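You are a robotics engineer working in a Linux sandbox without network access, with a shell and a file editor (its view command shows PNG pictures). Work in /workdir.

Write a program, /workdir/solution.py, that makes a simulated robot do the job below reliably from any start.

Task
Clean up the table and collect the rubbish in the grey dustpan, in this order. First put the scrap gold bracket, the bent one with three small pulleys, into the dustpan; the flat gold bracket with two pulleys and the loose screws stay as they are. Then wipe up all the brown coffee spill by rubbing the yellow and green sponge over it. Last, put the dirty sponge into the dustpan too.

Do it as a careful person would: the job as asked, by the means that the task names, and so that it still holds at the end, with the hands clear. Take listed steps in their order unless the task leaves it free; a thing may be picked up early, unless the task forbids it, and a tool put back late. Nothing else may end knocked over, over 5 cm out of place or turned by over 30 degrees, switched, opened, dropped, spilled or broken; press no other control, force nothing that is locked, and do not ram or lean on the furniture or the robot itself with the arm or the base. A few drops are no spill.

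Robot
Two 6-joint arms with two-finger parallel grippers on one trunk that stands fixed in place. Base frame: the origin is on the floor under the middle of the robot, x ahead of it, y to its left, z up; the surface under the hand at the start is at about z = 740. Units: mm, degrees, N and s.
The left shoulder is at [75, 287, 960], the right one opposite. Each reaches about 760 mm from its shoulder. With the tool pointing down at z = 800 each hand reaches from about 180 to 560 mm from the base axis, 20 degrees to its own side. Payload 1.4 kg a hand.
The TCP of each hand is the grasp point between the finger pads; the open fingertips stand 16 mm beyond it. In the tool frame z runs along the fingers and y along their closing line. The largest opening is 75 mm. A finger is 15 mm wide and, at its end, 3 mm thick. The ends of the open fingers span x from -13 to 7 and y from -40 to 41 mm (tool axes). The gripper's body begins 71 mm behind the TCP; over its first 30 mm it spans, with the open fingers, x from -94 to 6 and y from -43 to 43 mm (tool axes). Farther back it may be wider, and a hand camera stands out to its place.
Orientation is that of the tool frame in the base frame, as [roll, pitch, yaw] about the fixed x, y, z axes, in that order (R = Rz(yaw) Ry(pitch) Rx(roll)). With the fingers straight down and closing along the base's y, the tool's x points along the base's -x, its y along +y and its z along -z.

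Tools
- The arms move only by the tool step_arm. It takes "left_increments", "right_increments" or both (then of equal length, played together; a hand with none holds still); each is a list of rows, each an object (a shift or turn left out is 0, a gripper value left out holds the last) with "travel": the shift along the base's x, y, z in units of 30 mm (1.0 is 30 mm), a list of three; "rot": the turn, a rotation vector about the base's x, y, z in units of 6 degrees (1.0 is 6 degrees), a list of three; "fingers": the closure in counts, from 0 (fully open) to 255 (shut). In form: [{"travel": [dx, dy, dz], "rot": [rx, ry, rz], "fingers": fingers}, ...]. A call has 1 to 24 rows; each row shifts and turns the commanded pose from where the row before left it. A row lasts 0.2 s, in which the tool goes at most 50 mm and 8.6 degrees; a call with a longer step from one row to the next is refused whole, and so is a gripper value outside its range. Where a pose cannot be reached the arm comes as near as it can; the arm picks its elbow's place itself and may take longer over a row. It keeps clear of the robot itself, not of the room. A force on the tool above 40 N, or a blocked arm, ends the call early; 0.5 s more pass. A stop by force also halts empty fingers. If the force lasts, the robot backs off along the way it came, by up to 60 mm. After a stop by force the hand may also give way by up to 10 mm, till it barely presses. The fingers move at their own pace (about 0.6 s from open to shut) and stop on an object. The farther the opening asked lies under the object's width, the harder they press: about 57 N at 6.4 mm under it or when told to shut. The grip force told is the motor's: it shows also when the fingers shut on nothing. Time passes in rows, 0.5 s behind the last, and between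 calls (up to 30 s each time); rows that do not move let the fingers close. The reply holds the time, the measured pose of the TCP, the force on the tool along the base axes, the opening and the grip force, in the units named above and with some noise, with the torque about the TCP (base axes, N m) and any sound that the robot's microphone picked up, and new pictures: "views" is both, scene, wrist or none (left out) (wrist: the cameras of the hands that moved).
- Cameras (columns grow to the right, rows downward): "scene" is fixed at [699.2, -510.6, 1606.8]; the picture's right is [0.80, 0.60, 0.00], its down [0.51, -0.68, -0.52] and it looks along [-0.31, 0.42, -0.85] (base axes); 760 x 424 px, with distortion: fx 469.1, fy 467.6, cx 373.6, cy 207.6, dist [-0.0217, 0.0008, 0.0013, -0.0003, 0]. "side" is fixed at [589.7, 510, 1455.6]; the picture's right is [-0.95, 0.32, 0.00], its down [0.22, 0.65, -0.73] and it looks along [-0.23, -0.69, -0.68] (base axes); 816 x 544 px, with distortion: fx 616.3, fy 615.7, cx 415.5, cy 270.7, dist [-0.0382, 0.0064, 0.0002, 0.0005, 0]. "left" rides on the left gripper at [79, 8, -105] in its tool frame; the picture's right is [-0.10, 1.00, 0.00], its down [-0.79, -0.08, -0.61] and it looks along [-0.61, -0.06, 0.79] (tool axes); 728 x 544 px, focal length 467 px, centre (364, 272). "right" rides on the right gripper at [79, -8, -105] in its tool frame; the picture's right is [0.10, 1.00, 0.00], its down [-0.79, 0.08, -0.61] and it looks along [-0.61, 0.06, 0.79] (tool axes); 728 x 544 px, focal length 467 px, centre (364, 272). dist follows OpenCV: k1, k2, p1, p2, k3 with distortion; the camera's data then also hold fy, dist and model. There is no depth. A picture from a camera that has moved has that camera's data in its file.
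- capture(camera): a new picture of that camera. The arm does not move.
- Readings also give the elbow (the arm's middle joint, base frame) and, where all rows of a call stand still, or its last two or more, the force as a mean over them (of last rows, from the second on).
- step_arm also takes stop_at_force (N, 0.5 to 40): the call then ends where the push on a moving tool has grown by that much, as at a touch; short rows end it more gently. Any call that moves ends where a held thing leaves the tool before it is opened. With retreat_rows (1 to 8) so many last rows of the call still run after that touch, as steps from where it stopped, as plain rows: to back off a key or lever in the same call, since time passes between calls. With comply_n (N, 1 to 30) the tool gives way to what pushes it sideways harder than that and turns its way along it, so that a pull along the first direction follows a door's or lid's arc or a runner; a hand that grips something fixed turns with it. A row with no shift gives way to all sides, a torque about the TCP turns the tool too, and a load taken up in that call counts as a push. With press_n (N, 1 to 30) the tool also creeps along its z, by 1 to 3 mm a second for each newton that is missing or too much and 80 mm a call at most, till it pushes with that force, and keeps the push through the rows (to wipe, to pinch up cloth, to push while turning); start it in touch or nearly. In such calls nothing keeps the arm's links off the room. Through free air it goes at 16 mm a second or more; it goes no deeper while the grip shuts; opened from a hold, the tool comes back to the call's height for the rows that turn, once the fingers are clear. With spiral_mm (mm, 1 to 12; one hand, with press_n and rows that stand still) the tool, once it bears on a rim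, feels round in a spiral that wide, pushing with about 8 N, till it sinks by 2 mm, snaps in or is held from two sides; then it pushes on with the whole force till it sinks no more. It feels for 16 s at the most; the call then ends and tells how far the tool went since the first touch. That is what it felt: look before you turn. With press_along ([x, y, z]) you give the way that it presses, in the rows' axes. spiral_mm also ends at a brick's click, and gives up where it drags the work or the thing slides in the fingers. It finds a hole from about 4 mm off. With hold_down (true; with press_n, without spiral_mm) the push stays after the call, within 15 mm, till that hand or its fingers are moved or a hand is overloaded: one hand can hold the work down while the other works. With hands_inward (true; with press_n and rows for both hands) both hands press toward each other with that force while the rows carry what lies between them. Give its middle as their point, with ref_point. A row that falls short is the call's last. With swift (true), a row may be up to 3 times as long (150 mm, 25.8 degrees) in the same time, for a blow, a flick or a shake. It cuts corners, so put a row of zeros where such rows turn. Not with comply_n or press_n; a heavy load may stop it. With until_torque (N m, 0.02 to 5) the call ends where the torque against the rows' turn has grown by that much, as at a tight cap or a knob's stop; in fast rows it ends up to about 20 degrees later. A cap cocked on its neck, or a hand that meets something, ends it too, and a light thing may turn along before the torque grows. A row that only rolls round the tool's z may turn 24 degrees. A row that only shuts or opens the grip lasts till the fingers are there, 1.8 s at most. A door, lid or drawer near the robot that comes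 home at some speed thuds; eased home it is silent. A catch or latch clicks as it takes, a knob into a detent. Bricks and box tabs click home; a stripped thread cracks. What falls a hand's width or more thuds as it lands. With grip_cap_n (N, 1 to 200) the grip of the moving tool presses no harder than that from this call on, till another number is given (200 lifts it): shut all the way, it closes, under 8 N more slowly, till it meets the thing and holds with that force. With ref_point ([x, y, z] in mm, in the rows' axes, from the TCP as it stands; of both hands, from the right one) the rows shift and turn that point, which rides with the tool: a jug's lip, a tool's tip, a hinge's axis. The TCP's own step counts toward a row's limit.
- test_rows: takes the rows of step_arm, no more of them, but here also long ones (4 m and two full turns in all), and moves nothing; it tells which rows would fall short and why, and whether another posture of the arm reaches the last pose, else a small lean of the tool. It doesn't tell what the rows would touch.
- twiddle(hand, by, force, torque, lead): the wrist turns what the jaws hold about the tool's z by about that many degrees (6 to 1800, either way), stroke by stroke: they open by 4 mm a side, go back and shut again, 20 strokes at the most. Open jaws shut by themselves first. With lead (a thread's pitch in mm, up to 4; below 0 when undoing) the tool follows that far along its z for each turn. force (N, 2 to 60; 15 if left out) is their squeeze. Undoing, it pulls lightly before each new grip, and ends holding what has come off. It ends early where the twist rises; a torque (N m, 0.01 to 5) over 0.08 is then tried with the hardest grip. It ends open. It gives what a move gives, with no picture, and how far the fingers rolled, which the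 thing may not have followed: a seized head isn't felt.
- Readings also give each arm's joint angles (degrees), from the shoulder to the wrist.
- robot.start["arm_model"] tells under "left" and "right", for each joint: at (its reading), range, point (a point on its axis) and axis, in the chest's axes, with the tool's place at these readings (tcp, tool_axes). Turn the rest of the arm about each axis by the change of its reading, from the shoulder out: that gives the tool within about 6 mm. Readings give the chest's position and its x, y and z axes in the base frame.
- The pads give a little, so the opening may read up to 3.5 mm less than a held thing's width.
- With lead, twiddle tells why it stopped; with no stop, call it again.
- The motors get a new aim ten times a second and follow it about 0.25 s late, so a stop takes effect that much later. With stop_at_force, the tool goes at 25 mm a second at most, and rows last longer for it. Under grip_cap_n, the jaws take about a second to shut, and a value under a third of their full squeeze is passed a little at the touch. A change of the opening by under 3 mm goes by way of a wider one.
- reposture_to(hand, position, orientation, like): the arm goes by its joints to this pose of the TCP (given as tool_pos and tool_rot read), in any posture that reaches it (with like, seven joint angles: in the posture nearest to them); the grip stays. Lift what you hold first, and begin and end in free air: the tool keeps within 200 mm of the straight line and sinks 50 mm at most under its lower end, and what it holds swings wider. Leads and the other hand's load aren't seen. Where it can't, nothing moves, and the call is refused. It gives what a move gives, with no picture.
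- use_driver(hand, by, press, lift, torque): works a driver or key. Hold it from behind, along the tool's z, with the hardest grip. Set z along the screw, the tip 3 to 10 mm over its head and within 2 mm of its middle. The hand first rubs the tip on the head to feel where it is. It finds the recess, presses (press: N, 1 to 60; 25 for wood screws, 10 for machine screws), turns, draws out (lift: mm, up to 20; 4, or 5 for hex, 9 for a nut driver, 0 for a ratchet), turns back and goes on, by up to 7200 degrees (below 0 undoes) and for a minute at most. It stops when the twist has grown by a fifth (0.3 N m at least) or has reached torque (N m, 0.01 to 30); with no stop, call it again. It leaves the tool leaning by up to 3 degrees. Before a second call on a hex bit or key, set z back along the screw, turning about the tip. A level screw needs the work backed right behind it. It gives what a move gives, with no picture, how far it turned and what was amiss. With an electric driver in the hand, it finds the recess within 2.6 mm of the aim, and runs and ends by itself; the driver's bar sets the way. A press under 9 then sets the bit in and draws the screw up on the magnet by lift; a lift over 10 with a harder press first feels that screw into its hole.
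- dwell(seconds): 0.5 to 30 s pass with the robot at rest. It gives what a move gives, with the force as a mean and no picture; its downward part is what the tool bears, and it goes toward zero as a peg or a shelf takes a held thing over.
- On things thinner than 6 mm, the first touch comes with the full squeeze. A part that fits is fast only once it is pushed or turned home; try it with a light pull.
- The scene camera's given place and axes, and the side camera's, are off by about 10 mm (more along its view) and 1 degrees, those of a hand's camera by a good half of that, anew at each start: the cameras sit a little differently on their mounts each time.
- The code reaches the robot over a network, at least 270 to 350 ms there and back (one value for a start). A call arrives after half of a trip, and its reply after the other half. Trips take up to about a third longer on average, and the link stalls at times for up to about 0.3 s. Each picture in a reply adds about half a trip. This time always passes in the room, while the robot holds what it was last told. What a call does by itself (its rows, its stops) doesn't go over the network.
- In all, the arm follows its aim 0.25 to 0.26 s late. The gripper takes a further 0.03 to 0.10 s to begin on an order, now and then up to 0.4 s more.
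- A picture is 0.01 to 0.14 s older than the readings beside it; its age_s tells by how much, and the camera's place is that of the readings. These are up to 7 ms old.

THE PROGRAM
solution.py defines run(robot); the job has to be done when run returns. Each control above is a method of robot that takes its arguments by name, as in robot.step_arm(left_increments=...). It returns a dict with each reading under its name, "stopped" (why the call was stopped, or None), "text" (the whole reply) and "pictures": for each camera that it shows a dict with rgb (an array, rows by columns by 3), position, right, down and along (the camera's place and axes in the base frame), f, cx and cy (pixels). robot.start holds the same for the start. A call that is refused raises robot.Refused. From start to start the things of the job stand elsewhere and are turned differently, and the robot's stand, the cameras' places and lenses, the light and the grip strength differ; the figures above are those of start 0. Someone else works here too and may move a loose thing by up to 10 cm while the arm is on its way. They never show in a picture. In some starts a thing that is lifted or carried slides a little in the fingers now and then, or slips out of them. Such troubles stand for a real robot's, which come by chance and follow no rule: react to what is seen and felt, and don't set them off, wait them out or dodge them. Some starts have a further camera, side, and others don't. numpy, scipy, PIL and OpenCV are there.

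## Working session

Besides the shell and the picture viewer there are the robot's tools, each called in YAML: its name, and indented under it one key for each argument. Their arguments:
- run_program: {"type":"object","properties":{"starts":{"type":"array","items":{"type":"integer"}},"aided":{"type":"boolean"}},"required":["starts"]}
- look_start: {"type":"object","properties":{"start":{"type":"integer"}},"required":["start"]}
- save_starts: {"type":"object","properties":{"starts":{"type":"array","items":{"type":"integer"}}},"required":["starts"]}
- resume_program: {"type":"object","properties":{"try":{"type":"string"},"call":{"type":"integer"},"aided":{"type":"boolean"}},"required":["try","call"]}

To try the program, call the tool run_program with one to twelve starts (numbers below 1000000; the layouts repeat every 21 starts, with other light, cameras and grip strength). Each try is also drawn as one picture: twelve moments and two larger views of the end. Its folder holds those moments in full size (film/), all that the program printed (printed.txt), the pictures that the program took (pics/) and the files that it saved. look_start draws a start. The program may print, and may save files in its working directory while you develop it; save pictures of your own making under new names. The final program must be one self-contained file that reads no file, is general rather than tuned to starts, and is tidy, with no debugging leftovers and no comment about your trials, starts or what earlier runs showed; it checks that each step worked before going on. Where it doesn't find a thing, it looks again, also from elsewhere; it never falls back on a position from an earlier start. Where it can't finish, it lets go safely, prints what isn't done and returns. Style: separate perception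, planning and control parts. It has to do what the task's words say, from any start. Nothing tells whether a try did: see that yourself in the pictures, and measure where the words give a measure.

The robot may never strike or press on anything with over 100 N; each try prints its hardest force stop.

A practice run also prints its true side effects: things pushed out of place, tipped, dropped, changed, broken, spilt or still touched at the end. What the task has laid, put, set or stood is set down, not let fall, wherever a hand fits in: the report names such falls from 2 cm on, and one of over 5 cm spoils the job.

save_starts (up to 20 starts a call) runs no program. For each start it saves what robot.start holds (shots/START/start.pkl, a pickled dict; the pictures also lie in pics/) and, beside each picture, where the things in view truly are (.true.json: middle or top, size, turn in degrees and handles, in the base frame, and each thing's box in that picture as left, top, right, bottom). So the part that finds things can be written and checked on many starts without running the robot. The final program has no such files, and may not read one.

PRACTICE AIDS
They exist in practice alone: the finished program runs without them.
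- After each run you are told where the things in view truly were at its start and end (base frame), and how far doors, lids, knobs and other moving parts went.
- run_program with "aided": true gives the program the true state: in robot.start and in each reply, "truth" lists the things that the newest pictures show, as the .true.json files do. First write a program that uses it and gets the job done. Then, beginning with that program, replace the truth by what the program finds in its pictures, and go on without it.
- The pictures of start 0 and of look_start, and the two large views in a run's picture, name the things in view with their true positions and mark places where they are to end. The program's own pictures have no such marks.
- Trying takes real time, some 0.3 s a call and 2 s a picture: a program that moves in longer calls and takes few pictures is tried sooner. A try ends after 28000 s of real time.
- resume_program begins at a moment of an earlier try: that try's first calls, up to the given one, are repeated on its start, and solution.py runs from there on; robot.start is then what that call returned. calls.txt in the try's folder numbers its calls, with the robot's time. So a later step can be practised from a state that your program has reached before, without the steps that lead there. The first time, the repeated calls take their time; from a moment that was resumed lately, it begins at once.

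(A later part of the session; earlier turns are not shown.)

View /workdir/dev/pics/ends2.png

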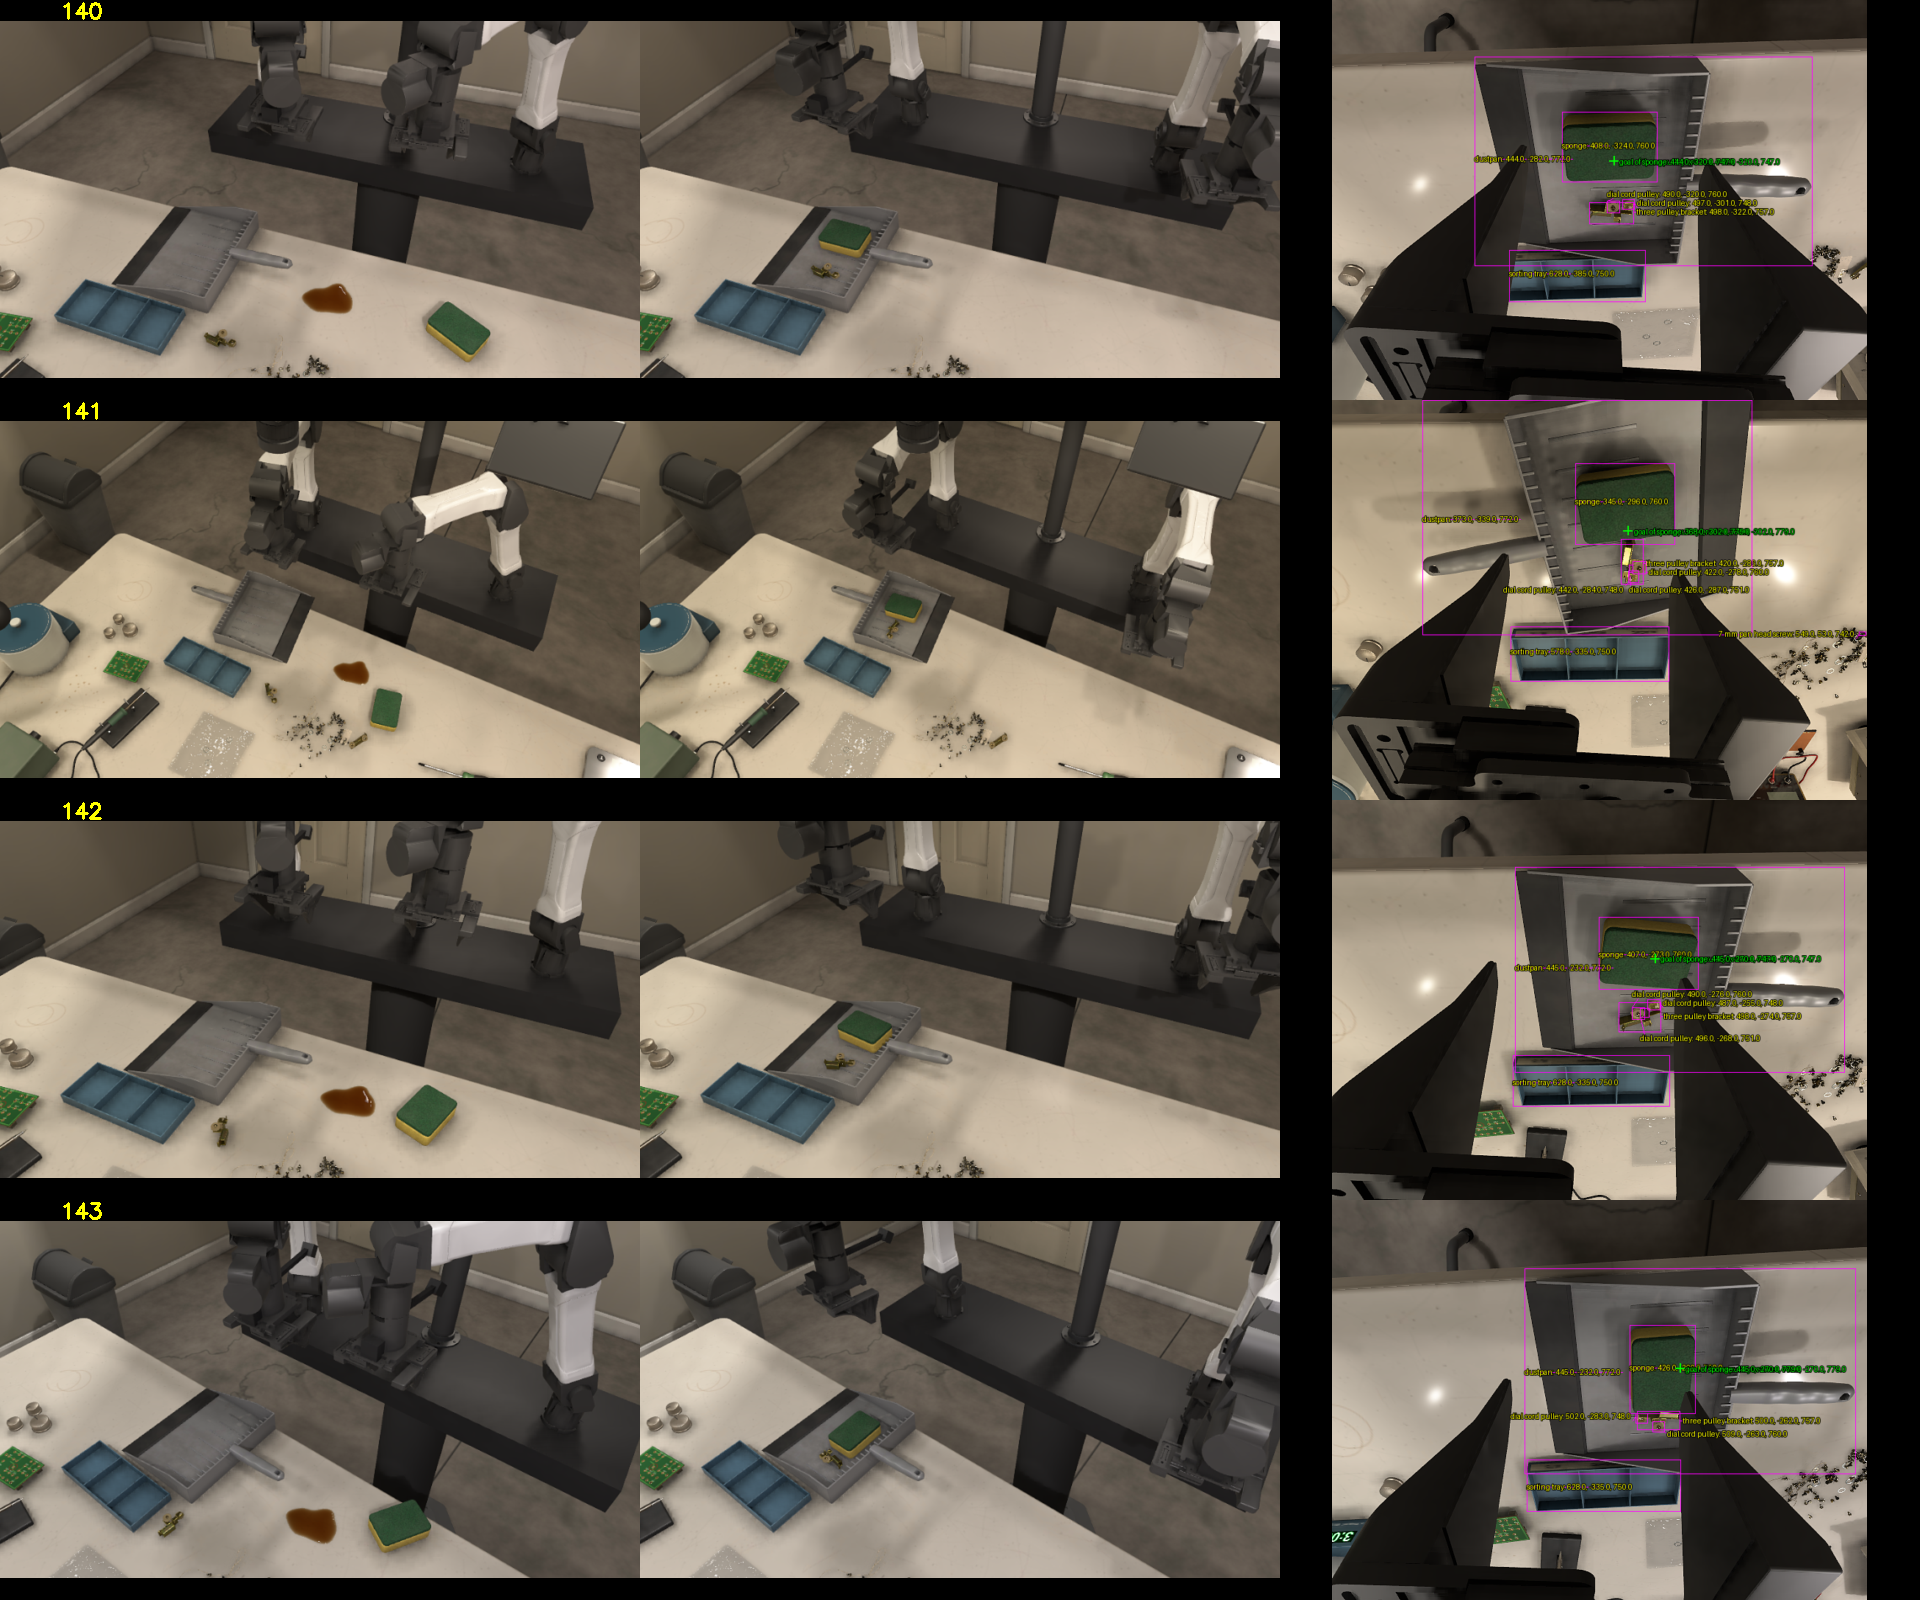

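run_program:
  starts: [144,145,146,147,148,149,150,151,152,153,154,155]

```text
start 144: the program ran to its end; ended at 378 s after 218 calls; force stops 0; side effects: none; picture: runs/070_start144/film.png
truly, at the start (base frame, mm): three pulley bracket middle [693.0, -156.0, 753.0], turned -35.0 degrees; dustpan middle [445.0, -232.0, 772.0], turned -90.0 degrees; sponge middle [374.0, 170.0, 756.0]; sorting tray middle [628.0, -335.0, 750.0], turned -90.0 degrees; dial cord pulley middle [686.0, -161.0, 756.0], turned to -0.0 degrees (shut 0.0, open 360.0); dial cord pulley middle [676.0, -142.0, 744.0], turned to 0.0 degrees (shut 0.0, open 360.0); snapped dial cord middle [647.0, -46.0, 751.0]; dial cord pulley middle [620.0, 122.0, 749.0], turned to -0.0 degrees (shut 0.0, open 360.0); dial cord pulley middle [689.0, -152.0, 747.0], turned to -0.0 degrees (shut 0.0, open 360.0); 13 mm flat washer middle [623.0, 29.0, 740.0], turned -39.0 degrees; two pulley bracket middle [629.0, 110.0, 746.0], turned -90.0 degrees; dial pointer carriage middle [638.0, 79.0, 747.0], turned -86.0 degrees
truly, at the end (base frame, mm): three pulley bracket middle [501.0, -261.0, 757.0], turned 27.0 degrees; dustpan middle [446.0, -232.0, 772.0], turned -90.0 degrees; sponge middle [408.0, -275.0, 760.0]; dial cord pulley middle [481.0, -269.0, 748.0], turned to 0.0 degrees (shut 0.0, open 360.0); dial cord pulley middle [502.0, -269.0, 760.0], turned to -4.7 degrees (shut 0.0, open 360.0); dial cord pulley middle [495.0, -262.0, 751.0], turned to -0.1 degrees (shut 0.0, open 360.0); cross screwdriver middle [605.0, 360.0, 755.0], turned -82.0 degrees; parts scale tare button middle [414.0, 645.0, 759.0], slid to -0.0 (shut 0.0, open 2.0); sorting tray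 middle [628.0, -335.0, 750.0], turned -90.0 degrees; dial cord pulley middle [620.0, 122.0, 749.0], turned to -0.0 degrees (shut 0.0, open 360.0)
truly, parts that move: dial cord pulley turns from 0 (shut) to 360 (open) degrees: -0 at the start, -0 to -0 on the way, -0 at the end; dial cord pulley turns from 0 (shut) to 360 (open) degrees: 0 at the start, 0 to 0 on the way, 0 at the end; dial cord pulley turns from 0 (shut) to 360 (open) degrees: -0 at the start, -0 to -0 on the way, -0 at the end; dial cord pulley turns from 0 (shut) to 360 (open) degrees: -0 at the start, -0 to -0 on the way, -0 at the end; dial cord pulley turns from 0 (shut) to 360 (open) degrees: -0 at the start, -0 to -0 on the way, -0 at the end; dial cord pulley turns from 0 (shut) to 360 (open) degrees: -0 at the start, -0 to -0 on the way, -0 at the end; parts scale tare button slides from 0 (shut) to 2 (open) mm: -0 at the start, -0 to -0 on the way, -0 at the end; dial cord pulley turns from 0 (shut) to 360 (open) degrees: -0.1 at the start, -0.4 to -0.1 on the way, -0.4 at the end
Done: the bracket and the sponge lie in the dustpan and the coffee is wiped up.

start 145: the program ran to its end; ended at 998 s after 831 calls; force stops 0; side effects: none; picture: runs/070_start145/film.png
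truly, at the start (base frame, mm): three pulley bracket middle [602.0, -179.0, 753.0], turned 77.0 degrees; dustpan middle [395.0, -232.0, 772.0], turned -90.0 degrees; sponge middle [346.0, 137.0, 756.0]; 7 mm pan head screw middle [542.0, 27.0, 742.0], turned -39.0 degrees; 7 mm pan head screw middle [549.0, 53.0, 742.0], turned 179.0 degrees; 8 mm pan head screw middle [556.0, 53.0, 746.0], turned 52.0 degrees; 7 mm pan head screw middle [554.0, 37.0, 742.0], turned 114.0 degrees; 12.2 mm crowned washer middle [557.0, 52.0, 743.0], turned -19.0 degrees; 6 mm pan head screw middle [567.0, 31.0, 742.0], turned 79.0 degrees; dial cord pulley middle [570.0, 122.0, 749.0], turned to -0.0 degrees (shut 0.0, open 360.0); 13 mm flat washer middle [573.0, 29.0, 740.0], turned -39.0 degrees; dial cord pulley middle [596.0, -200.0, 744.0], turned to 0.0 degrees (shut 0.0, open 360.0); dial cord pulley middle [609.0, -184.0, 756.0], turned to -0.0 degrees (shut 0.0, open 360.0); 7 mm pan head screw middle [577.0, -4.0, 742.0], turned 147.0 degrees; 6 mm pan head screw middle [580.0, 15.0, 742.0], turned 149.0 degrees; two pulley bracket middle [579.0, 110.0, 746.0], turned -90.0 degrees
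truly, at the end (base frame, mm): three pulley bracket middle [438.0, -223.0, 757.0], turned 91.0 degrees; dustpan middle [384.0, -182.0, 772.0], turned -93.0 degrees; sponge middle [349.0, 113.0, 756.0]; dial cord pulley middle [436.0, -244.0, 748.0], turned to -0.0 degrees (shut 0.0, open 360.0); dial cord pulley middle [446.0, -225.0, 760.0], turned to 16.4 degrees (shut 0.0, open 360.0); cross screwdriver middle [555.0, 360.0, 755.0], turned -82.0 degrees; sorting tray middle [578.0, -335.0, 750.0], turned -90.0 degrees; pliers middle [622.0, 403.0, 748.0], turned 105.0 degrees; two pulley bracket middle [579.0, 110.0, 746.0], turned -90.0 degrees; receiver band knob middle [688.0, 346.0, 790.0], turned to 0.0 degrees (shut 0.0, open 120.0); pulled tuning knob middle [580.0, -600.0, 749.0], turned -90.0 degrees; 7 mm pan head screw middle [549.0, 53.0, 742.0], turned 179.0 degrees
truly, parts that move: dial cord pulley turns from 0 (shut) to 360 (open) degrees: -0 at the start, -0 to -0 on the way, -0 at the end; dial cord pulley turns from 0 (shut) to 360 (open) degrees: 0 at the start, 0 to 0 on the way, 0 at the end; dial cord pulley turns from 0 (shut) to 360 (open) degrees: -0 at the start, -0 to -0 on the way, -0 at the end; dial cord pulley turns from 0 (shut) to 360 (open) degrees: -0 at the start, -0 to 16.4 on the way, 16.4 at the end; receiver band knob turns from 0 (shut) to 120 (open) degrees: 0 at the start, 0 to 0 on the way, 0 at the end; dial cord pulley turns from 0 (shut) to 360 (open) degrees: -0 at the start, -0 to -0 on the way, -0 at the end; dial cord pulley turns from 0 (shut) to 360 (open) degrees: 14.2 at the start, 14.2 to 16.7 on the way, 16.7 at the end; dial cord pulley turns from 0 (shut) to 360 (open) degrees: 0.2 at the start, 0.2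 to 0.2 on the way, 0.2 at the end
Not done: put the sponge into the dustpan (the left hand did not meet the bench).

start 146: the program ran to its end; ended at 347 s after 205 calls; force stops 0; side effects: none; picture: runs/070_start146/film.png
truly, at the start (base frame, mm): three pulley bracket middle [660.0, -177.0, 753.0], turned 29.0 degrees; dustpan middle [426.0, -257.0, 772.0], turned -83.0 degrees; sponge middle [484.0, 272.0, 756.0]; dial cord pulley middle [640.0, -186.0, 744.0], turned to 0.0 degrees (shut 0.0, open 360.0); dial cord pulley middle [661.0, -186.0, 756.0], turned to -0.0 degrees (shut 0.0, open 360.0); snapped dial cord middle [647.0, -46.0, 751.0]; dial cord pulley middle [620.0, 122.0, 749.0], turned to -0.0 degrees (shut 0.0, open 360.0); 13 mm flat washer middle [623.0, 29.0, 740.0], turned -39.0 degrees
truly, at the end (base frame, mm): three pulley bracket middle [482.0, -305.0, 757.0], turned 80.0 degrees; dustpan middle [429.0, -256.0, 772.0], turned -83.0 degrees; sponge middle [390.0, -303.0, 760.0]; dial cord pulley middle [477.0, -326.0, 748.0], turned to -0.3 degrees (shut 0.0, open 360.0); dial cord pulley middle [490.0, -309.0, 760.0], turned to 707.4 degrees (shut 0.0, open 360.0); cross screwdriver middle [605.0, 360.0, 755.0], turned -82.0 degrees; parts scale tare button middle [414.0, 645.0, 759.0], slid to -0.0 (shut 0.0, open 2.0); sorting tray middle [628.0, -335.0, 750.0], turned -90.0 degrees
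truly, parts that move: dial cord pulley turns from 0 (shut) to 360 (open) degrees: 0 at the start, 0 to 0 on the way, 0 at the end; dial cord pulley turns from 0 (shut) to 360 (open) degrees: -0 at the start, -0 to -0 on the way, -0 at the end; dial cord pulley turns from 0 (shut) to 360 (open) degrees: -0 at the start, -0 to -0 on the way, -0 at the end; dial cord pulley turns from 0 (shut) to 360 (open) degrees: -0 at the start, -0 to -0 on the way, -0 at the end; dial cord pulley turns from 0 (shut) to 360 (open) degrees: -0 at the start, -0 to -0 on the way, -0 at the end; parts scale tare button slides from 0 (shut) to 2 (open) mm: -0 at the start, -0 to -0 on the way, -0 at the end; dial cord pulley turns from 0 (shut) to 360 (open) degrees: -0 at the start, -0 to -0 on the way, -0 at the end; dial cord pulley turns from 0 (shut) to 360 (open) degrees: 706.9 at the start, 706.9 to 707.4 on the way, 707.4 at the end
Done: the bracket and the sponge lie in the dustpan and the coffee is wiped up.

start 147: the program ran to its end; ended at 339 s after 206 calls; force stops 0; side effects: none; picture: runs/070_start147/film.png
truly, at the start (base frame, mm): three pulley bracket middle [679.0, -134.0, 753.0], turned -74.0 degrees; dustpan middle [445.0, -232.0, 772.0], turned -90.0 degrees; sponge middle [451.0, 140.0, 756.0]; 5 mm pan head screw middle [592.0, 39.0, 742.0], turned 93.0 degrees; 7 mm pan head screw middle [599.0, 53.0, 742.0], turned 179.0 degrees; 7 mm pan head screw middle [592.0, 27.0, 742.0], turned -39.0 degrees; 5 mm pan head screw middle [597.0, 35.0, 742.0], turned -8.0 degrees; 5 mm pan head screw middle [604.0, 59.0, 742.0], turned -162.0 degrees; 5 mm pan head screw middle [599.0, 40.0, 742.0], turned 68.0 degrees; 8 mm pan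 head screw middle [606.0, 53.0, 746.0], turned 52.0 degrees; 7 mm pan head screw middle [598.0, 28.0, 742.0], turned -36.0 degrees; 12.2 mm crowned washer middle [607.0, 52.0, 743.0], turned -19.0 degrees; dial cord pulley middle [620.0, 122.0, 749.0], turned to -0.0 degrees (shut 0.0, open 360.0); 7 mm pan head screw middle [604.0, 37.0, 742.0], turned 114.0 degrees; 5 mm pan head screw middle [603.0, 31.0, 742.0], turned 174.0 degrees; 5 mm pan head screw middle [604.0, 25.0, 742.0], turned 119.0 degrees
truly, at the end (base frame, mm): three pulley bracket middle [509.0, -283.0, 757.0], turned -45.0 degrees; dustpan middle [445.0, -232.0, 772.0], turned -90.0 degrees; sponge middle [417.0, -282.0, 760.0]; dial cord pulley middle [502.0, -287.0, 760.0], turned to -0.2 degrees (shut 0.0, open 360.0); dial cord pulley middle [495.0, -267.0, 748.0], turned to -10.1 degrees (shut 0.0, open 360.0); dial cord pulley middle [506.0, -278.0, 751.0], turned to 0.7 degrees (shut 0.0, open 360.0); cross screwdriver middle [605.0, 360.0, 755.0], turned -82.0 degrees; parts scale tare button middle [414.0, 645.0, 759.0], slid to -0.0 (shut 0.0, open 2.0); sorting tray middle [628.0, -335.0, 750.0], turned -90.0 degrees; dial cord pulley middle [620.0, 122.0, 749.0], turned to -0.0 degrees (shut 0.0, open 360.0)
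truly, parts that move: dial cord pulley turns from 0 (shut) to 360 (open) degrees: -0 at the start, -0 to -0 on the way, -0 at the end; parts scale tare button slides from 0 (shut) to 2 (open) mm: -0 at the start, -0 to -0 on the way, -0 at the end; dial cord pulley turns from 0 (shut) to 360 (open) degrees: -0 at the start, -0 to -0 on the way, -0 at the end; dial cord pulley turns from 0 (shut) to 360 (open) degrees: -0 at the start, -0 to -0 on the way, -0 at the end; dial cord pulley turns from 0 (shut) to 360 (open) degrees: 0 at the start, 0 to 0 on the way, 0 at the end; dial cord pulley turns from 0 (shut) to 360 (open) degrees: -0.3 at the start, -0.3 to -0.3 on the way, -0.3 at the end; dial cord pulley turns from 0 (shut) to 360 (open) degrees: 0.8 at the start, 0.8 to 0.8 on the way, 0.8 at the end; dial cord pulley turns from 0 (shut) to 360 (open) degrees: -1.9 at the start, -1.9 to -1.9 on the way, -1.9 at the end
Done: the bracket and the sponge lie in the dustpan and the coffee is wiped up.

start 148: the program ran to its end; ended at 420 s after 236 calls; force stops 0; side effects: none; picture: runs/070_start148/film.png
truly, at the start (base frame, mm): three pulley bracket middle [673.0, -182.0, 753.0], turned 127.0 degrees; dustpan middle [424.0, -361.0, 772.0], turned 92.0 degrees; sponge middle [360.0, 229.0, 756.0]; dial cord pulley middle [620.0, 122.0, 749.0], turned to -0.0 degrees (shut 0.0, open 360.0)
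truly, at the end (base frame, mm): three pulley bracket middle [503.0, -326.0, 757.0], turned 84.0 degrees; dustpan middle [426.0, -361.0, 772.0], turned 92.0 degrees; sponge middle [407.0, -318.0, 760.0]; dial cord pulley middle [501.0, -332.0, 751.0], turned to 0.5 degrees (shut 0.0, open 360.0); dial cord pulley middle [510.0, -330.0, 760.0], turned to -0.0 degrees (shut 0.0, open 360.0); dial cord pulley middle [499.0, -348.0, 748.0], turned to -0.7 degrees (shut 0.0, open 360.0); cross screwdriver middle [605.0, 360.0, 755.0], turned -82.0 degrees; parts scale tare button middle [414.0, 645.0, 759.0], slid to -0.0 (shut 0.0, open 2.0); sorting tray middle [628.0, -335.0, 750.0], turned -90.0 degrees
truly, parts that move: dial cord pulley turns from 0 (shut) to 360 (open) degrees: -0 at the start, -0 to -0 on the way, -0 at the end; dial cord pulley turns from 0 (shut) to 360 (open) degrees: -0 at the start, -0 to -0 on the way, -0 at the end; dial cord pulley turns from 0 (shut) to 360 (open) degrees: -0 at the start, -0 to -0 on the way, -0 at the end; dial cord pulley turns from 0 (shut) to 360 (open) degrees: -0 at the start, -0 to -0 on the way, -0 at the end; parts scale tare button slides from 0 (shut) to 2 (open) mm: -0 at the start, -0 to -0 on the way, -0 at the end; dial cord pulley turns from 0 (shut) to 360 (open) degrees: -0 at the start, -0 to -0 on the way, -0 at the end; dial cord pulley turns from 0 (shut) to 360 (open) degrees: 0 at the start, 0 to 0 on the way, 0 at the end; dial cord pulley turns from 0 (shut) to 360 (open) degrees: -0 at the start, -0 to -0 on the way, -0 at the end
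Done: the bracket and the sponge lie in the dustpan and the coffee is wiped up.

start 149: the program ran to its end; ended at 342 s after 200 calls; force stops 0; side effects: none; picture: runs/070_start149/film.png
truly, at the start (base frame, mm): three pulley bracket middle [571.0, -28.0, 753.0], turned -148.0 degrees; dustpan middle [421.0, -310.0, 772.0], turned -91.0 degrees; sponge middle [461.0, 239.0, 756.0]; dial cord pulley middle [569.0, -19.0, 756.0], turned to -0.0 degrees (shut 0.0, open 360.0); dial cord pulley middle [620.0, 122.0, 749.0], turned to -0.0 degrees (shut 0.0, open 360.0); dial cord pulley middle [590.0, -18.0, 744.0], turned to 0.0 degrees (shut 0.0, open 360.0); two pulley bracket middle [630.0, 110.0, 746.0], turned -90.0 degrees; 13 mm flat washer middle [623.0, 29.0, 740.0], turned -39.0 degrees; dial pointer carriage middle [638.0, 79.0, 747.0], turned -86.0 degrees; dial cord pulley middle [650.0, 101.0, 749.0], turned to -0.0 degrees (shut 0.0, open 360.0); snapped dial cord middle [647.0, -46.0, 751.0]; 12.8 mm crowned washer middle [661.0, 48.0, 740.0], turned -73.0 degrees; 12.8 mm crowned washer middle [664.0, -4.0, 740.0], turned -56.0 degrees
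truly, at the end (base frame, mm): three pulley bracket middle [361.0, -350.0, 757.0], turned 172.0 degrees; dustpan middle [436.0, -313.0, 772.0], turned -91.0 degrees; sponge middle [464.0, -350.0, 760.0]; dial cord pulley middle [366.0, -342.0, 760.0], turned to 40.0 degrees (shut 0.0, open 360.0); dial cord pulley middle [367.0, -352.0, 751.0], turned to -0.0 degrees (shut 0.0, open 360.0); dial cord pulley middle [382.0, -355.0, 748.0], turned to 0.1 degrees (shut 0.0, open 360.0); cross screwdriver middle [605.0, 360.0, 755.0], turned -82.0 degrees; parts scale tare button middle [414.0, 645.0, 759.0], slid to -0.0 (shut 0.0, open 2.0); sorting tray middle [628.0, -335.0, 750.0], turned -90.0 degrees; dial cord pulley middle [620.0, 122.0, 749.0], turned to -0.0 degrees (shut 0.0, open 360.0)
truly, parts that move: dial cord pulley turns from 0 (shut) to 360 (open) degrees: -0 at the start, -0 to -0 on the way, -0 at the end; dial cord pulley turns from 0 (shut) to 360 (open) degrees: -0 at the start, -0 to -0 on the way, -0 at the end; dial cord pulley turns from 0 (shut) to 360 (open) degrees: 0 at the start, 0 to 0 on the way, 0 at the end; dial cord pulley turns from 0 (shut) to 360 (open) degrees: -0 at the start, -0 to -0 on the way, -0 at the end; dial cord pulley turns from 0 (shut) to 360 (open) degrees: -0 at the start, -0 to -0 on the way, -0 at the end; parts scale tare button slides from 0 (shut) to 2 (open) mm: -0 at the start, -0 to -0 on the way, -0 at the end; dial cord pulley turns from 0 (shut) to 360 (open) degrees: -0 at the start, -0 to -0 on the way, -0 at the end; dial cord pulley turns from 0 (shut) to 360 (open) degrees: -0.9 at the start, -0.9 to -0.9 on the way, -0.9 at the end
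Done: the bracket and the sponge lie in the dustpan and the coffee is wiped up.

start 150: the program ran to its end; ended at 299 s after 168 calls; force stops 0; side effects: none; picture: runs/070_start150/film.png
truly, at the start (base frame, mm): three pulley bracket middle [626.0, -179.0, 753.0], turned -153.0 degrees; dustpan middle [395.0, -282.0, 772.0], turned -90.0 degrees; sponge middle [328.0, 75.0, 756.0]; dial cord pulley middle [570.0, 72.0, 749.0], turned to -0.0 degrees (shut 0.0, open 360.0); two pulley bracket middle [580.0, 60.0, 746.0], turned -90.0 degrees; dial pointer carriage middle [588.0, 29.0, 747.0], turned -86.0 degrees; sorting tray middle [578.0, -385.0, 750.0], turned -90.0 degrees; dial cord pulley middle [599.0, 51.0, 749.0], turned to -0.0 degrees (shut 0.0, open 360.0); dial cord pulley middle [625.0, -170.0, 756.0], turned to -0.0 degrees (shut 0.0, open 360.0); 12.8 mm crowned washer middle [611.0, -2.0, 740.0], turned -73.0 degrees; snapped dial cord middle [597.0, -96.0, 751.0]; 12.8 mm crowned washer middle [614.0, -54.0, 740.0], turned -56.0 degrees; dial cord spring middle [614.0, -77.0, 742.0], turned -19.0 degrees
truly, at the end (base frame, mm): three pulley bracket middle [460.0, -322.0, 757.0], turned 128.0 degrees; dustpan middle [404.0, -283.0, 772.0], turned -90.0 degrees; sponge middle [372.0, -328.0, 760.0]; dial cord pulley middle [468.0, -319.0, 760.0], turned to -0.8 degrees (shut 0.0, open 360.0); dial cord pulley middle [472.0, -340.0, 748.0], turned to 0.8 degrees (shut 0.0, open 360.0); cross screwdriver middle [555.0, 310.0, 755.0], turned -82.0 degrees; sorting tray middle [578.0, -385.0, 750.0], turned -90.0 degrees; pliers middle [622.0, 353.0, 748.0], turned 105.0 degrees; parts scale middle [450.0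, 650.0, 749.0], turned -90.0 degrees; receiver power button middle [652.0, 405.0, 790.0], slid to -0.0 (shut 0.0, open 2.0); 6 mm pan head screw middle [596.0, -109.0, 742.0], turned -158.0 degrees; snapped dial cord middle [597.0, -96.0, 751.0]; 5 mm pan head screw middle [586.0, -87.0, 742.0], turned -81.0 degrees; receiver band knob middle [688.0, 296.0, 790.0], turned to 0.0 degrees (shut 0.0, open 120.0); 6 mm pan head screw middle [589.0, -82.0, 742.0], turned -65.0 degrees
truly, parts that move: dial cord pulley turns from 0 (shut) to 360 (open) degrees: -0 at the start, -0 to -0 on the way, -0 at the end; dial cord pulley turns from 0 (shut) to 360 (open) degrees: -0 at the start, -0 to -0 on the way, -0 at the end; dial cord pulley turns from 0 (shut) to 360 (open) degrees: -0 at the start, -0 to -0 on the way, -0 at the end; dial cord pulley turns from 0 (shut) to 360 (open) degrees: -0 at the start, -0 to -0 on the way, -0 at the end; receiver power button slides from 0 (shut) to 2 (open) mm: -0 at the start, -0 to -0 on the way, -0 at the end; dial cord pulley turns from 0 (shut) to 360 (open) degrees: -0 at the start, -0 to -0 on the way, -0 at the end; receiver band knob turns from 0 (shut) to 120 (open) degrees: 0 at the start, 0 to 0 on the way, 0 at the end; dial cord pulley turns from 0 (shut) to 360 (open) degrees: 0 at the start, 0 to 0 on the way, 0 at the end
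Done: the bracket and the sponge lie in the dustpan and the coffee is wiped up.

start 151: the program ran to its end; ended at 354 s after 204 calls; force stops 0; side effects: none; picture: runs/070_start151/film.png
truly, at the start (base frame, mm): three pulley bracket middle [671.0, -167.0, 753.0], turned 95.0 degrees; dustpan middle [425.0, -386.0, 772.0], turned 91.0 degrees; sponge middle [406.0, 97.0, 756.0]; dial cord pulley middle [620.0, 72.0, 749.0], turned to -0.0 degrees (shut 0.0, open 360.0); two pulley bracket middle [630.0, 60.0, 746.0], turned -90.0 degrees; snapped dial cord middle [647.0, -96.0, 751.0]; 13 mm flat washer middle [623.0, -21.0, 740.0], turned -39.0 degrees; dial pointer carriage middle [638.0, 29.0, 747.0], turned -86.0 degrees
truly, at the end (base frame, mm): three pulley bracket middle [354.0, -353.0, 757.0], turned -53.0 degrees; dustpan middle [425.0, -386.0, 772.0], turned 91.0 degrees; sponge middle [447.0, -341.0, 760.0]; dial cord pulley middle [346.0, -355.0, 760.0], turned to 0.3 degrees (shut 0.0, open 360.0); dial cord pulley middle [343.0, -334.0, 748.0], turned to -0.3 degrees (shut 0.0, open 360.0); dial cord pulley middle [352.0, -347.0, 751.0], turned to 0.4 degrees (shut 0.0, open 360.0); parts scale tare button middle [414.0, 595.0, 759.0], slid to -0.0 (shut 0.0, open 2.0); cross screwdriver middle [605.0, 310.0, 755.0], turned -82.0 degrees; sorting tray middle [628.0, -385.0, 750.0], turned -90.0 degrees; parts scale middle [500.0, 650.0, 749.0], turned -90.0 degrees
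truly, parts that move: dial cord pulley turns from 0 (shut) to 360 (open) degrees: -0 at the start, -0 to 0.3 on the way, 0.3 at the end; dial cord pulley turns from 0 (shut) to 360 (open) degrees: -0 at the start, -0 to -0 on the way, -0 at the end; dial cord pulley turns from 0 (shut) to 360 (open) degrees: -0 at the start, -0 to -0 on the way, -0 at the end; parts scale tare button slides from 0 (shut) to 2 (open) mm: -0 at the start, -0 to -0 on the way, -0 at the end; dial cord pulley turns from 0 (shut) to 360 (open) degrees: -0 at the start, -0 to -0 on the way, -0 at the end; dial cord pulley turns from 0 (shut) to 360 (open) degrees: -0 at the start, -0 to -0 on the way, -0 at the end; dial cord pulley turns from 0 (shut) to 360 (open) degrees: 0 at the start, 0 to 0 on the way, 0 at the end; dial cord pulley turns from 0 (shut) to 360 (open) degrees: -0.8 at the start, -0.8 to -0.8 on the way, -0.8 at the end
Done: the bracket and the sponge lie in the dustpan and the coffee is wiped up.

start 152: the program ran to its end; ended at 347 s after 208 calls; force stops 0; side effects: none; picture: runs/070_start152/film.png
truly, at the start (base frame, mm): three pulley bracket middle [639.0, -215.0, 753.0], turned 104.0 degrees; dustpan middle [395.0, -282.0, 772.0], turned -90.0 degrees; sponge middle [344.0, 88.0, 756.0]; 7 mm pan head screw middle [542.0, -23.0, 742.0], turned -39.0 degrees; 7 mm pan head screw middle [548.0, -22.0, 742.0], turned -36.0 degrees; 8 mm pan head screw middle [556.0, 3.0, 746.0], turned 52.0 degrees; 12.2 mm crowned washer middle [557.0, 2.0, 743.0], turned -19.0 degrees; 7 mm pan head screw middle [554.0, -14.0, 742.0], turned 114.0 degrees; 5 mm pan head screw middle [564.0, -1.0, 742.0], turned 130.0 degrees; dial cord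 pulley middle [570.0, 72.0, 749.0], turned to -0.0 degrees (shut 0.0, open 360.0); 6 mm pan head screw middle [573.0, 12.0, 742.0], turned 42.0 degrees; 13 mm flat washer middle [573.0, -21.0, 740.0], turned -39.0 degrees; two pulley bracket middle [580.0, 60.0, 746.0], turned -90.0 degrees; 6 mm pan head screw middle [583.0, 9.0, 742.0], turned -179.0 degrees; dial pointer carriage middle [588.0, 29.0, 747.0], turned -86.0 degrees; 6 mm pan head screw middle [580.0, -35.0, 742.0], turned 149.0 degrees
truly, at the end (base frame, mm): three pulley bracket middle [319.0, -332.0, 757.0], turned -76.0 degrees; dustpan middle [395.0, -282.0, 772.0], turned -90.0 degrees; sponge middle [416.0, -334.0, 760.0]; dial cord pulley middle [310.0, -331.0, 760.0], turned to -0.8 degrees (shut 0.0, open 360.0); dial cord pulley middle [319.0, -326.0, 751.0], turned to 0.2 degrees (shut 0.0, open 360.0); dial cord pulley middle [316.0, -311.0, 748.0], turned to 0.8 degrees (shut 0.0, open 360.0); cross screwdriver middle [555.0, 310.0, 755.0], turned -82.0 degrees; sorting tray middle [578.0, -385.0, 750.0], turned -90.0 degrees; pliers middle [622.0, 353.0, 748.0], turned 105.0 degrees; receiver power button middle [652.0, 405.0, 790.0], slid to -0.0 (shut 0.0, open 2.0); parts scale middle [450.0, 650.0, 749.0], turned -90.0 degrees; receiver band knob middle [688.0, 296.0, 790.0], turned to 0.0 degrees (shut 0.0, open 120.0); dial cord pulley middle [570.0, 72.0, 749.0], turned to -0.0 degrees (shut 0.0, open 360.0); 6 mm pan head screw middle [596.0, -109.0, 742.0], turned -158.0 degrees; snapped dial cord middle [597.0, -96.0, 751.0]
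truly, parts that move: dial cord pulley turns from 0 (shut) to 360 (open) degrees: -0 at the start, -0 to -0 on the way, -0 at the end; dial cord pulley turns from 0 (shut) to 360 (open) degrees: -0 at the start, -0 to -0 on the way, -0 at the end; dial cord pulley turns from 0 (shut) to 360 (open) degrees: -0 at the start, -0 to -0 on the way, -0 at the end; receiver power button slides from 0 (shut) to 2 (open) mm: -0 at the start, -0 to -0 on the way, -0 at the end; receiver band knob turns from 0 (shut) to 120 (open) degrees: 0 at the start, 0 to 0 on the way, 0 at the end; dial cord pulley turns from 0 (shut) to 360 (open) degrees: -0 at the start, -0 to -0 on the way, -0 at the end; dial cord pulley turns from 0 (shut) to 360 (open) degrees: 0 at the start, 0 to 0 on the way, 0 at the end; dial cord pulley turns from 0 (shut) to 360 (open) degrees: -0 at the start, -0 to -0 on the way, -0 at the end
Done: the bracket and the sponge lie in the dustpan and the coffee is wiped up.

start 153: the program ran to its end; ended at 335 s after 202 calls; force stops 0; side effects: none; picture: runs/070_start153/film.png
truly, at the start (base frame, mm): three pulley bracket middle [610.0, -187.0, 753.0], turned 60.0 degrees; dustpan middle [395.0, -282.0, 772.0], turned -90.0 degrees; sponge middle [354.0, 248.0, 756.0]; dial cord pulley middle [570.0, 72.0, 749.0], turned to -0.0 degrees (shut 0.0, open 360.0); two pulley bracket middle [580.0, 60.0, 746.0], turned -90.0 degrees; 13 mm flat washer middle [573.0, -21.0, 740.0], turned -39.0 degrees; dial pointer carriage middle [588.0, 29.0, 747.0], turned -86.0 degrees; dial cord pulley middle [599.0, 51.0, 749.0], turned to -0.0 degrees (shut 0.0, open 360.0); sorting tray middle [578.0, -385.0, 750.0], turned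 -90.0 degrees; 12.8 mm crowned washer middle [611.0, -2.0, 740.0], turned -73.0 degrees; snapped dial cord middle [597.0, -96.0, 751.0]; 12.8 mm crowned washer middle [614.0, -54.0, 740.0], turned -56.0 degrees; pulled tuning knob middle [580.0, -650.0, 749.0], turned -90.0 degrees
truly, at the end (base frame, mm): three pulley bracket middle [340.0, -324.0, 757.0], turned -59.0 degrees; dustpan middle [398.0, -285.0, 772.0], turned -90.0 degrees; sponge middle [437.0, -321.0, 760.0]; dial cord pulley middle [331.0, -326.0, 760.0], turned to 1.3 degrees (shut 0.0, open 360.0); dial cord pulley middle [338.0, -319.0, 751.0], turned to -0.1 degrees (shut 0.0, open 360.0); dial cord pulley middle [330.0, -305.0, 748.0], turned to -0.0 degrees (shut 0.0, open 360.0); cross screwdriver middle [555.0, 310.0, 755.0], turned -82.0 degrees; parts scale tare button middle [364.0, 595.0, 759.0], slid to -0.0 (shut 0.0, open 2.0); sorting tray middle [578.0, -385.0, 750.0], turned -90.0 degrees; pliers middle [622.0, 353.0, 748.0], turned 105.0 degrees; parts scale middle [450.0, 650.0, 749.0], turned -90.0 degrees; receiver band knob middle [688.0, 296.0, 790.0], turned to 0.0 degrees (shut 0.0, open 120.0); dial cord pulley middle [570.0, 72.0, 749.0], turned to -0.0 degrees (shut 0.0, open 360.0); snapped dial cord middle [597.0, -96.0, 751.0]
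truly, parts that move: dial cord pulley turns from 0 (shut) to 360 (open) degrees: -0 at the start, -0 to -0 on the way, -0 at the end; dial cord pulley turns from 0 (shut) to 360 (open) degrees: -0 at the start, -0 to -0 on the way, -0 at the end; dial cord pulley turns from 0 (shut) to 360 (open) degrees: 0 at the start, 0 to 0 on the way, 0 at the end; dial cord pulley turns from 0 (shut) to 360 (open) degrees: -0 at the start, -0 to -0 on the way, -0 at the end; dial cord pulley turns from 0 (shut) to 360 (open) degrees: -0 at the start, -0 to 1.3 on the way, 1.3 at the end; parts scale tare button slides from 0 (shut) to 2 (open) mm: -0 at the start, -0 to -0 on the way, -0 at the end; receiver band knob turns from 0 (shut) to 120 (open) degrees: 0 at the start, 0 to 0 on the way, 0 at the end; dial cord pulley turns from 0 (shut) to 360 (open) degrees: -0 at the start, -0 to -0 on the way, -0 at the end
Done: the bracket and the sponge lie in the dustpan and the coffee is wiped up.

start 154: the program ran to its end; ended at 345 s after 201 calls; force stops 0; side effects: none; picture: runs/070_start154/film.png
truly, at the start (base frame, mm): three pulley bracket middle [573.0, -140.0, 753.0], turned 130.0 degrees; dustpan middle [395.0, -232.0, 772.0], turned -90.0 degrees; sponge middle [343.0, 256.0, 756.0]; 7 mm pan head screw middle [542.0, 27.0, 742.0], turned -39.0 degrees; 7 mm pan head screw middle [548.0, 28.0, 742.0], turned -36.0 degrees; 8 mm pan head screw middle [556.0, 53.0, 746.0], turned 52.0 degrees; 12.2 mm crowned washer middle [557.0, 52.0, 743.0], turned -19.0 degrees; 5 mm pan head screw middle [553.0, 31.0, 742.0], turned 174.0 degrees; 7 mm pan head screw middle [554.0, 36.0, 742.0], turned 114.0 degrees; 5 mm pan head screw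 middle [554.0, 25.0, 742.0], turned 119.0 degrees; 5 mm pan head screw middle [563.0, 55.0, 742.0], turned 162.0 degrees; dial cord pulley middle [570.0, 122.0, 749.0], turned to -0.0 degrees (shut 0.0, open 360.0); 6 mm pan head screw middle [562.0, 29.0, 742.0], turned -112.0 degrees; 5 mm pan head screw middle [564.0, 49.0, 742.0], turned 130.0 degrees; 6 mm pan head screw middle [567.0, 31.0, 742.0], turned 79.0 degrees; 5 mm pan head screw middle [572.0, 67.0, 742.0], turned 88.0 degrees
truly, at the end (base frame, mm): three pulley bracket middle [334.0, -281.0, 757.0], turned -54.0 degrees; dustpan middle [395.0, -232.0, 772.0], turned -90.0 degrees; sponge middle [426.0, -276.0, 760.0]; dial cord pulley middle [325.0, -284.0, 760.0], turned to -0.3 degrees (shut 0.0, open 360.0); dial cord pulley middle [331.0, -276.0, 751.0], turned to -0.0 degrees (shut 0.0, open 360.0); dial cord pulley middle [322.0, -263.0, 748.0], turned to 0.3 degrees (shut 0.0, open 360.0); cross screwdriver middle [555.0, 360.0, 755.0], turned -82.0 degrees; sorting tray middle [578.0, -335.0, 750.0], turned -90.0 degrees; pliers middle [622.0, 403.0, 748.0], turned 105.0 degrees; dial cord pulley middle [570.0, 122.0, 749.0], turned to -0.0 degrees (shut 0.0, open 360.0); receiver power button middle [652.0, 455.0, 790.0], slid to -0.0 (shut 0.0, open 2.0); two pulley bracket middle [580.0, 110.0, 746.0], turned -90.0 degrees; receiver band knob middle [688.0, 346.0, 790.0], turned to 0.0 degrees (shut 0.0, open 120.0); 5 mm pan head screw middle [554.0, 59.0, 742.0], turned -162.0 degrees; 7 mm pan head screw middle [549.0, 53.0, 742.0], turned 179.0 degrees; dial cord pulley middle [600.0, 101.0, 749.0], turned to -0.0 degrees (shut 0.0, open 360.0)
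truly, parts that move: dial cord pulley turns from 0 (shut) to 360 (open) degrees: -0 at the start, -0.3 to -0 on the way, -0 at the end; dial cord pulley turns from 0 (shut) to 360 (open) degrees: -0 at the start, -0 to -0 on the way, -0 at the end; dial cord pulley turns from 0 (shut) to 360 (open) degrees: 0 at the start, 0 to 0 on the way, 0 at the end; dial cord pulley turns from 0 (shut) to 360 (open) degrees: -0 at the start, -0 to -0 on the way, -0 at the end; dial cord pulley turns from 0 (shut) to 360 (open) degrees: -0 at the start, -0 to -0 on the way, -0 at the end; receiver power button slides from 0 (shut) to 2 (open) mm: -0 at the start, -0 to -0 on the way, -0 at the end; receiver band knob turns from 0 (shut) to 120 (open) degrees: 0 at the start, 0 to 0 on the way, 0 at the end; dial cord pulley turns from 0 (shut) to 360 (open) degrees: -0 at the start, -0 to -0 on the way, -0 at the end
Done: the bracket and the sponge lie in the dustpan and the coffee is wiped up.

start 155: the program ran to its end; ended at 335 s after 199 calls; force stops 0; side effects: none; picture: runs/070_start155/film.png
truly, at the start (base frame, mm): three pulley bracket middle [677.0, -112.0, 753.0], turned -44.0 degrees; dustpan middle [445.0, -232.0, 772.0], turned -90.0 degrees; sponge middle [432.0, 188.0, 756.0]; snapped dial cord middle [647.0, -46.0, 751.0]; split washer middle [629.0, -16.0, 740.0], turned -28.0 degrees; 6 mm pan head screw middle [646.0, -59.0, 742.0], turned -157.0 degrees; dial cord pulley middle [669.0, -116.0, 756.0], turned to 0.0 degrees (shut 0.0, open 360.0); dial cord pulley middle [663.0, -96.0, 744.0], turned to 1.7 degrees (shut 0.0, open 360.0); 13 mm flat washer middle [623.0, 29.0, 740.0], turned -39.0 degrees; dial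 cord pulley middle [674.0, -107.0, 747.0], turned to -0.0 degrees (shut 0.0, open 360.0)
truly, at the end (base frame, mm): three pulley bracket middle [396.0, -261.0, 757.0], turned 20.0 degrees; dustpan middle [445.0, -232.0, 772.0], turned -90.0 degrees; sponge middle [488.0, -266.0, 760.0]; dial cord pulley middle [396.0, -270.0, 760.0], turned to -1.5 degrees (shut 0.0, open 360.0); dial cord pulley middle [375.0, -267.0, 748.0], turned to 16.7 degrees (shut 0.0, open 360.0); dial cord pulley middle [390.0, -262.0, 751.0], turned to -0.0 degrees (shut 0.0, open 360.0); cross screwdriver middle [605.0, 360.0, 755.0], turned -82.0 degrees; parts scale tare button middle [414.0, 645.0, 759.0], slid to -0.0 (shut 0.0, open 2.0); sorting tray middle [628.0, -335.0, 750.0], turned -90.0 degrees; pliers middle [672.0, 403.0, 748.0], turned 105.0 degrees; dial cord pulley middle [620.0, 122.0, 749.0], turned to -0.0 degrees (shut 0.0, open 360.0)
truly, parts that move: dial cord pulley turns from 0 (shut) to 360 (open) degrees: 0 at the start, 0 to 0 on the way, 0 at the end; dial cord pulley turns from 0 (shut) to 360 (open) degrees: 1.7 at the start, 1.7 to 1.7 on the way, 1.7 at the end; dial cord pulley turns from 0 (shut) to 360 (open) degrees: -0 at the start, -0 to -0 on the way, -0 at the end; dial cord pulley turns from 0 (shut) to 360 (open) degrees: -0 at the start, -0 to -0 on the way, -0 at the end; dial cord pulley turns from 0 (shut) to 360 (open) degrees: -0 at the start, -0 to -0 on the way, -0 at the end; dial cord pulley turns from 0 (shut) to 360 (open) degrees: -0 at the start, -0 to -0 on the way, -0 at the end; parts scale tare button slides from 0 (shut) to 2 (open) mm: -0 at the start, -0 to -0 on the way, -0 at the end; dial cord pulley turns from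 0 (shut) to 360 (open) degrees: -0.1 at the start, -0.1 to -0.1 on the way, -0.1 at the end
Done: the bracket and the sponge lie in the dustpan and the coffee is wiped up.
```

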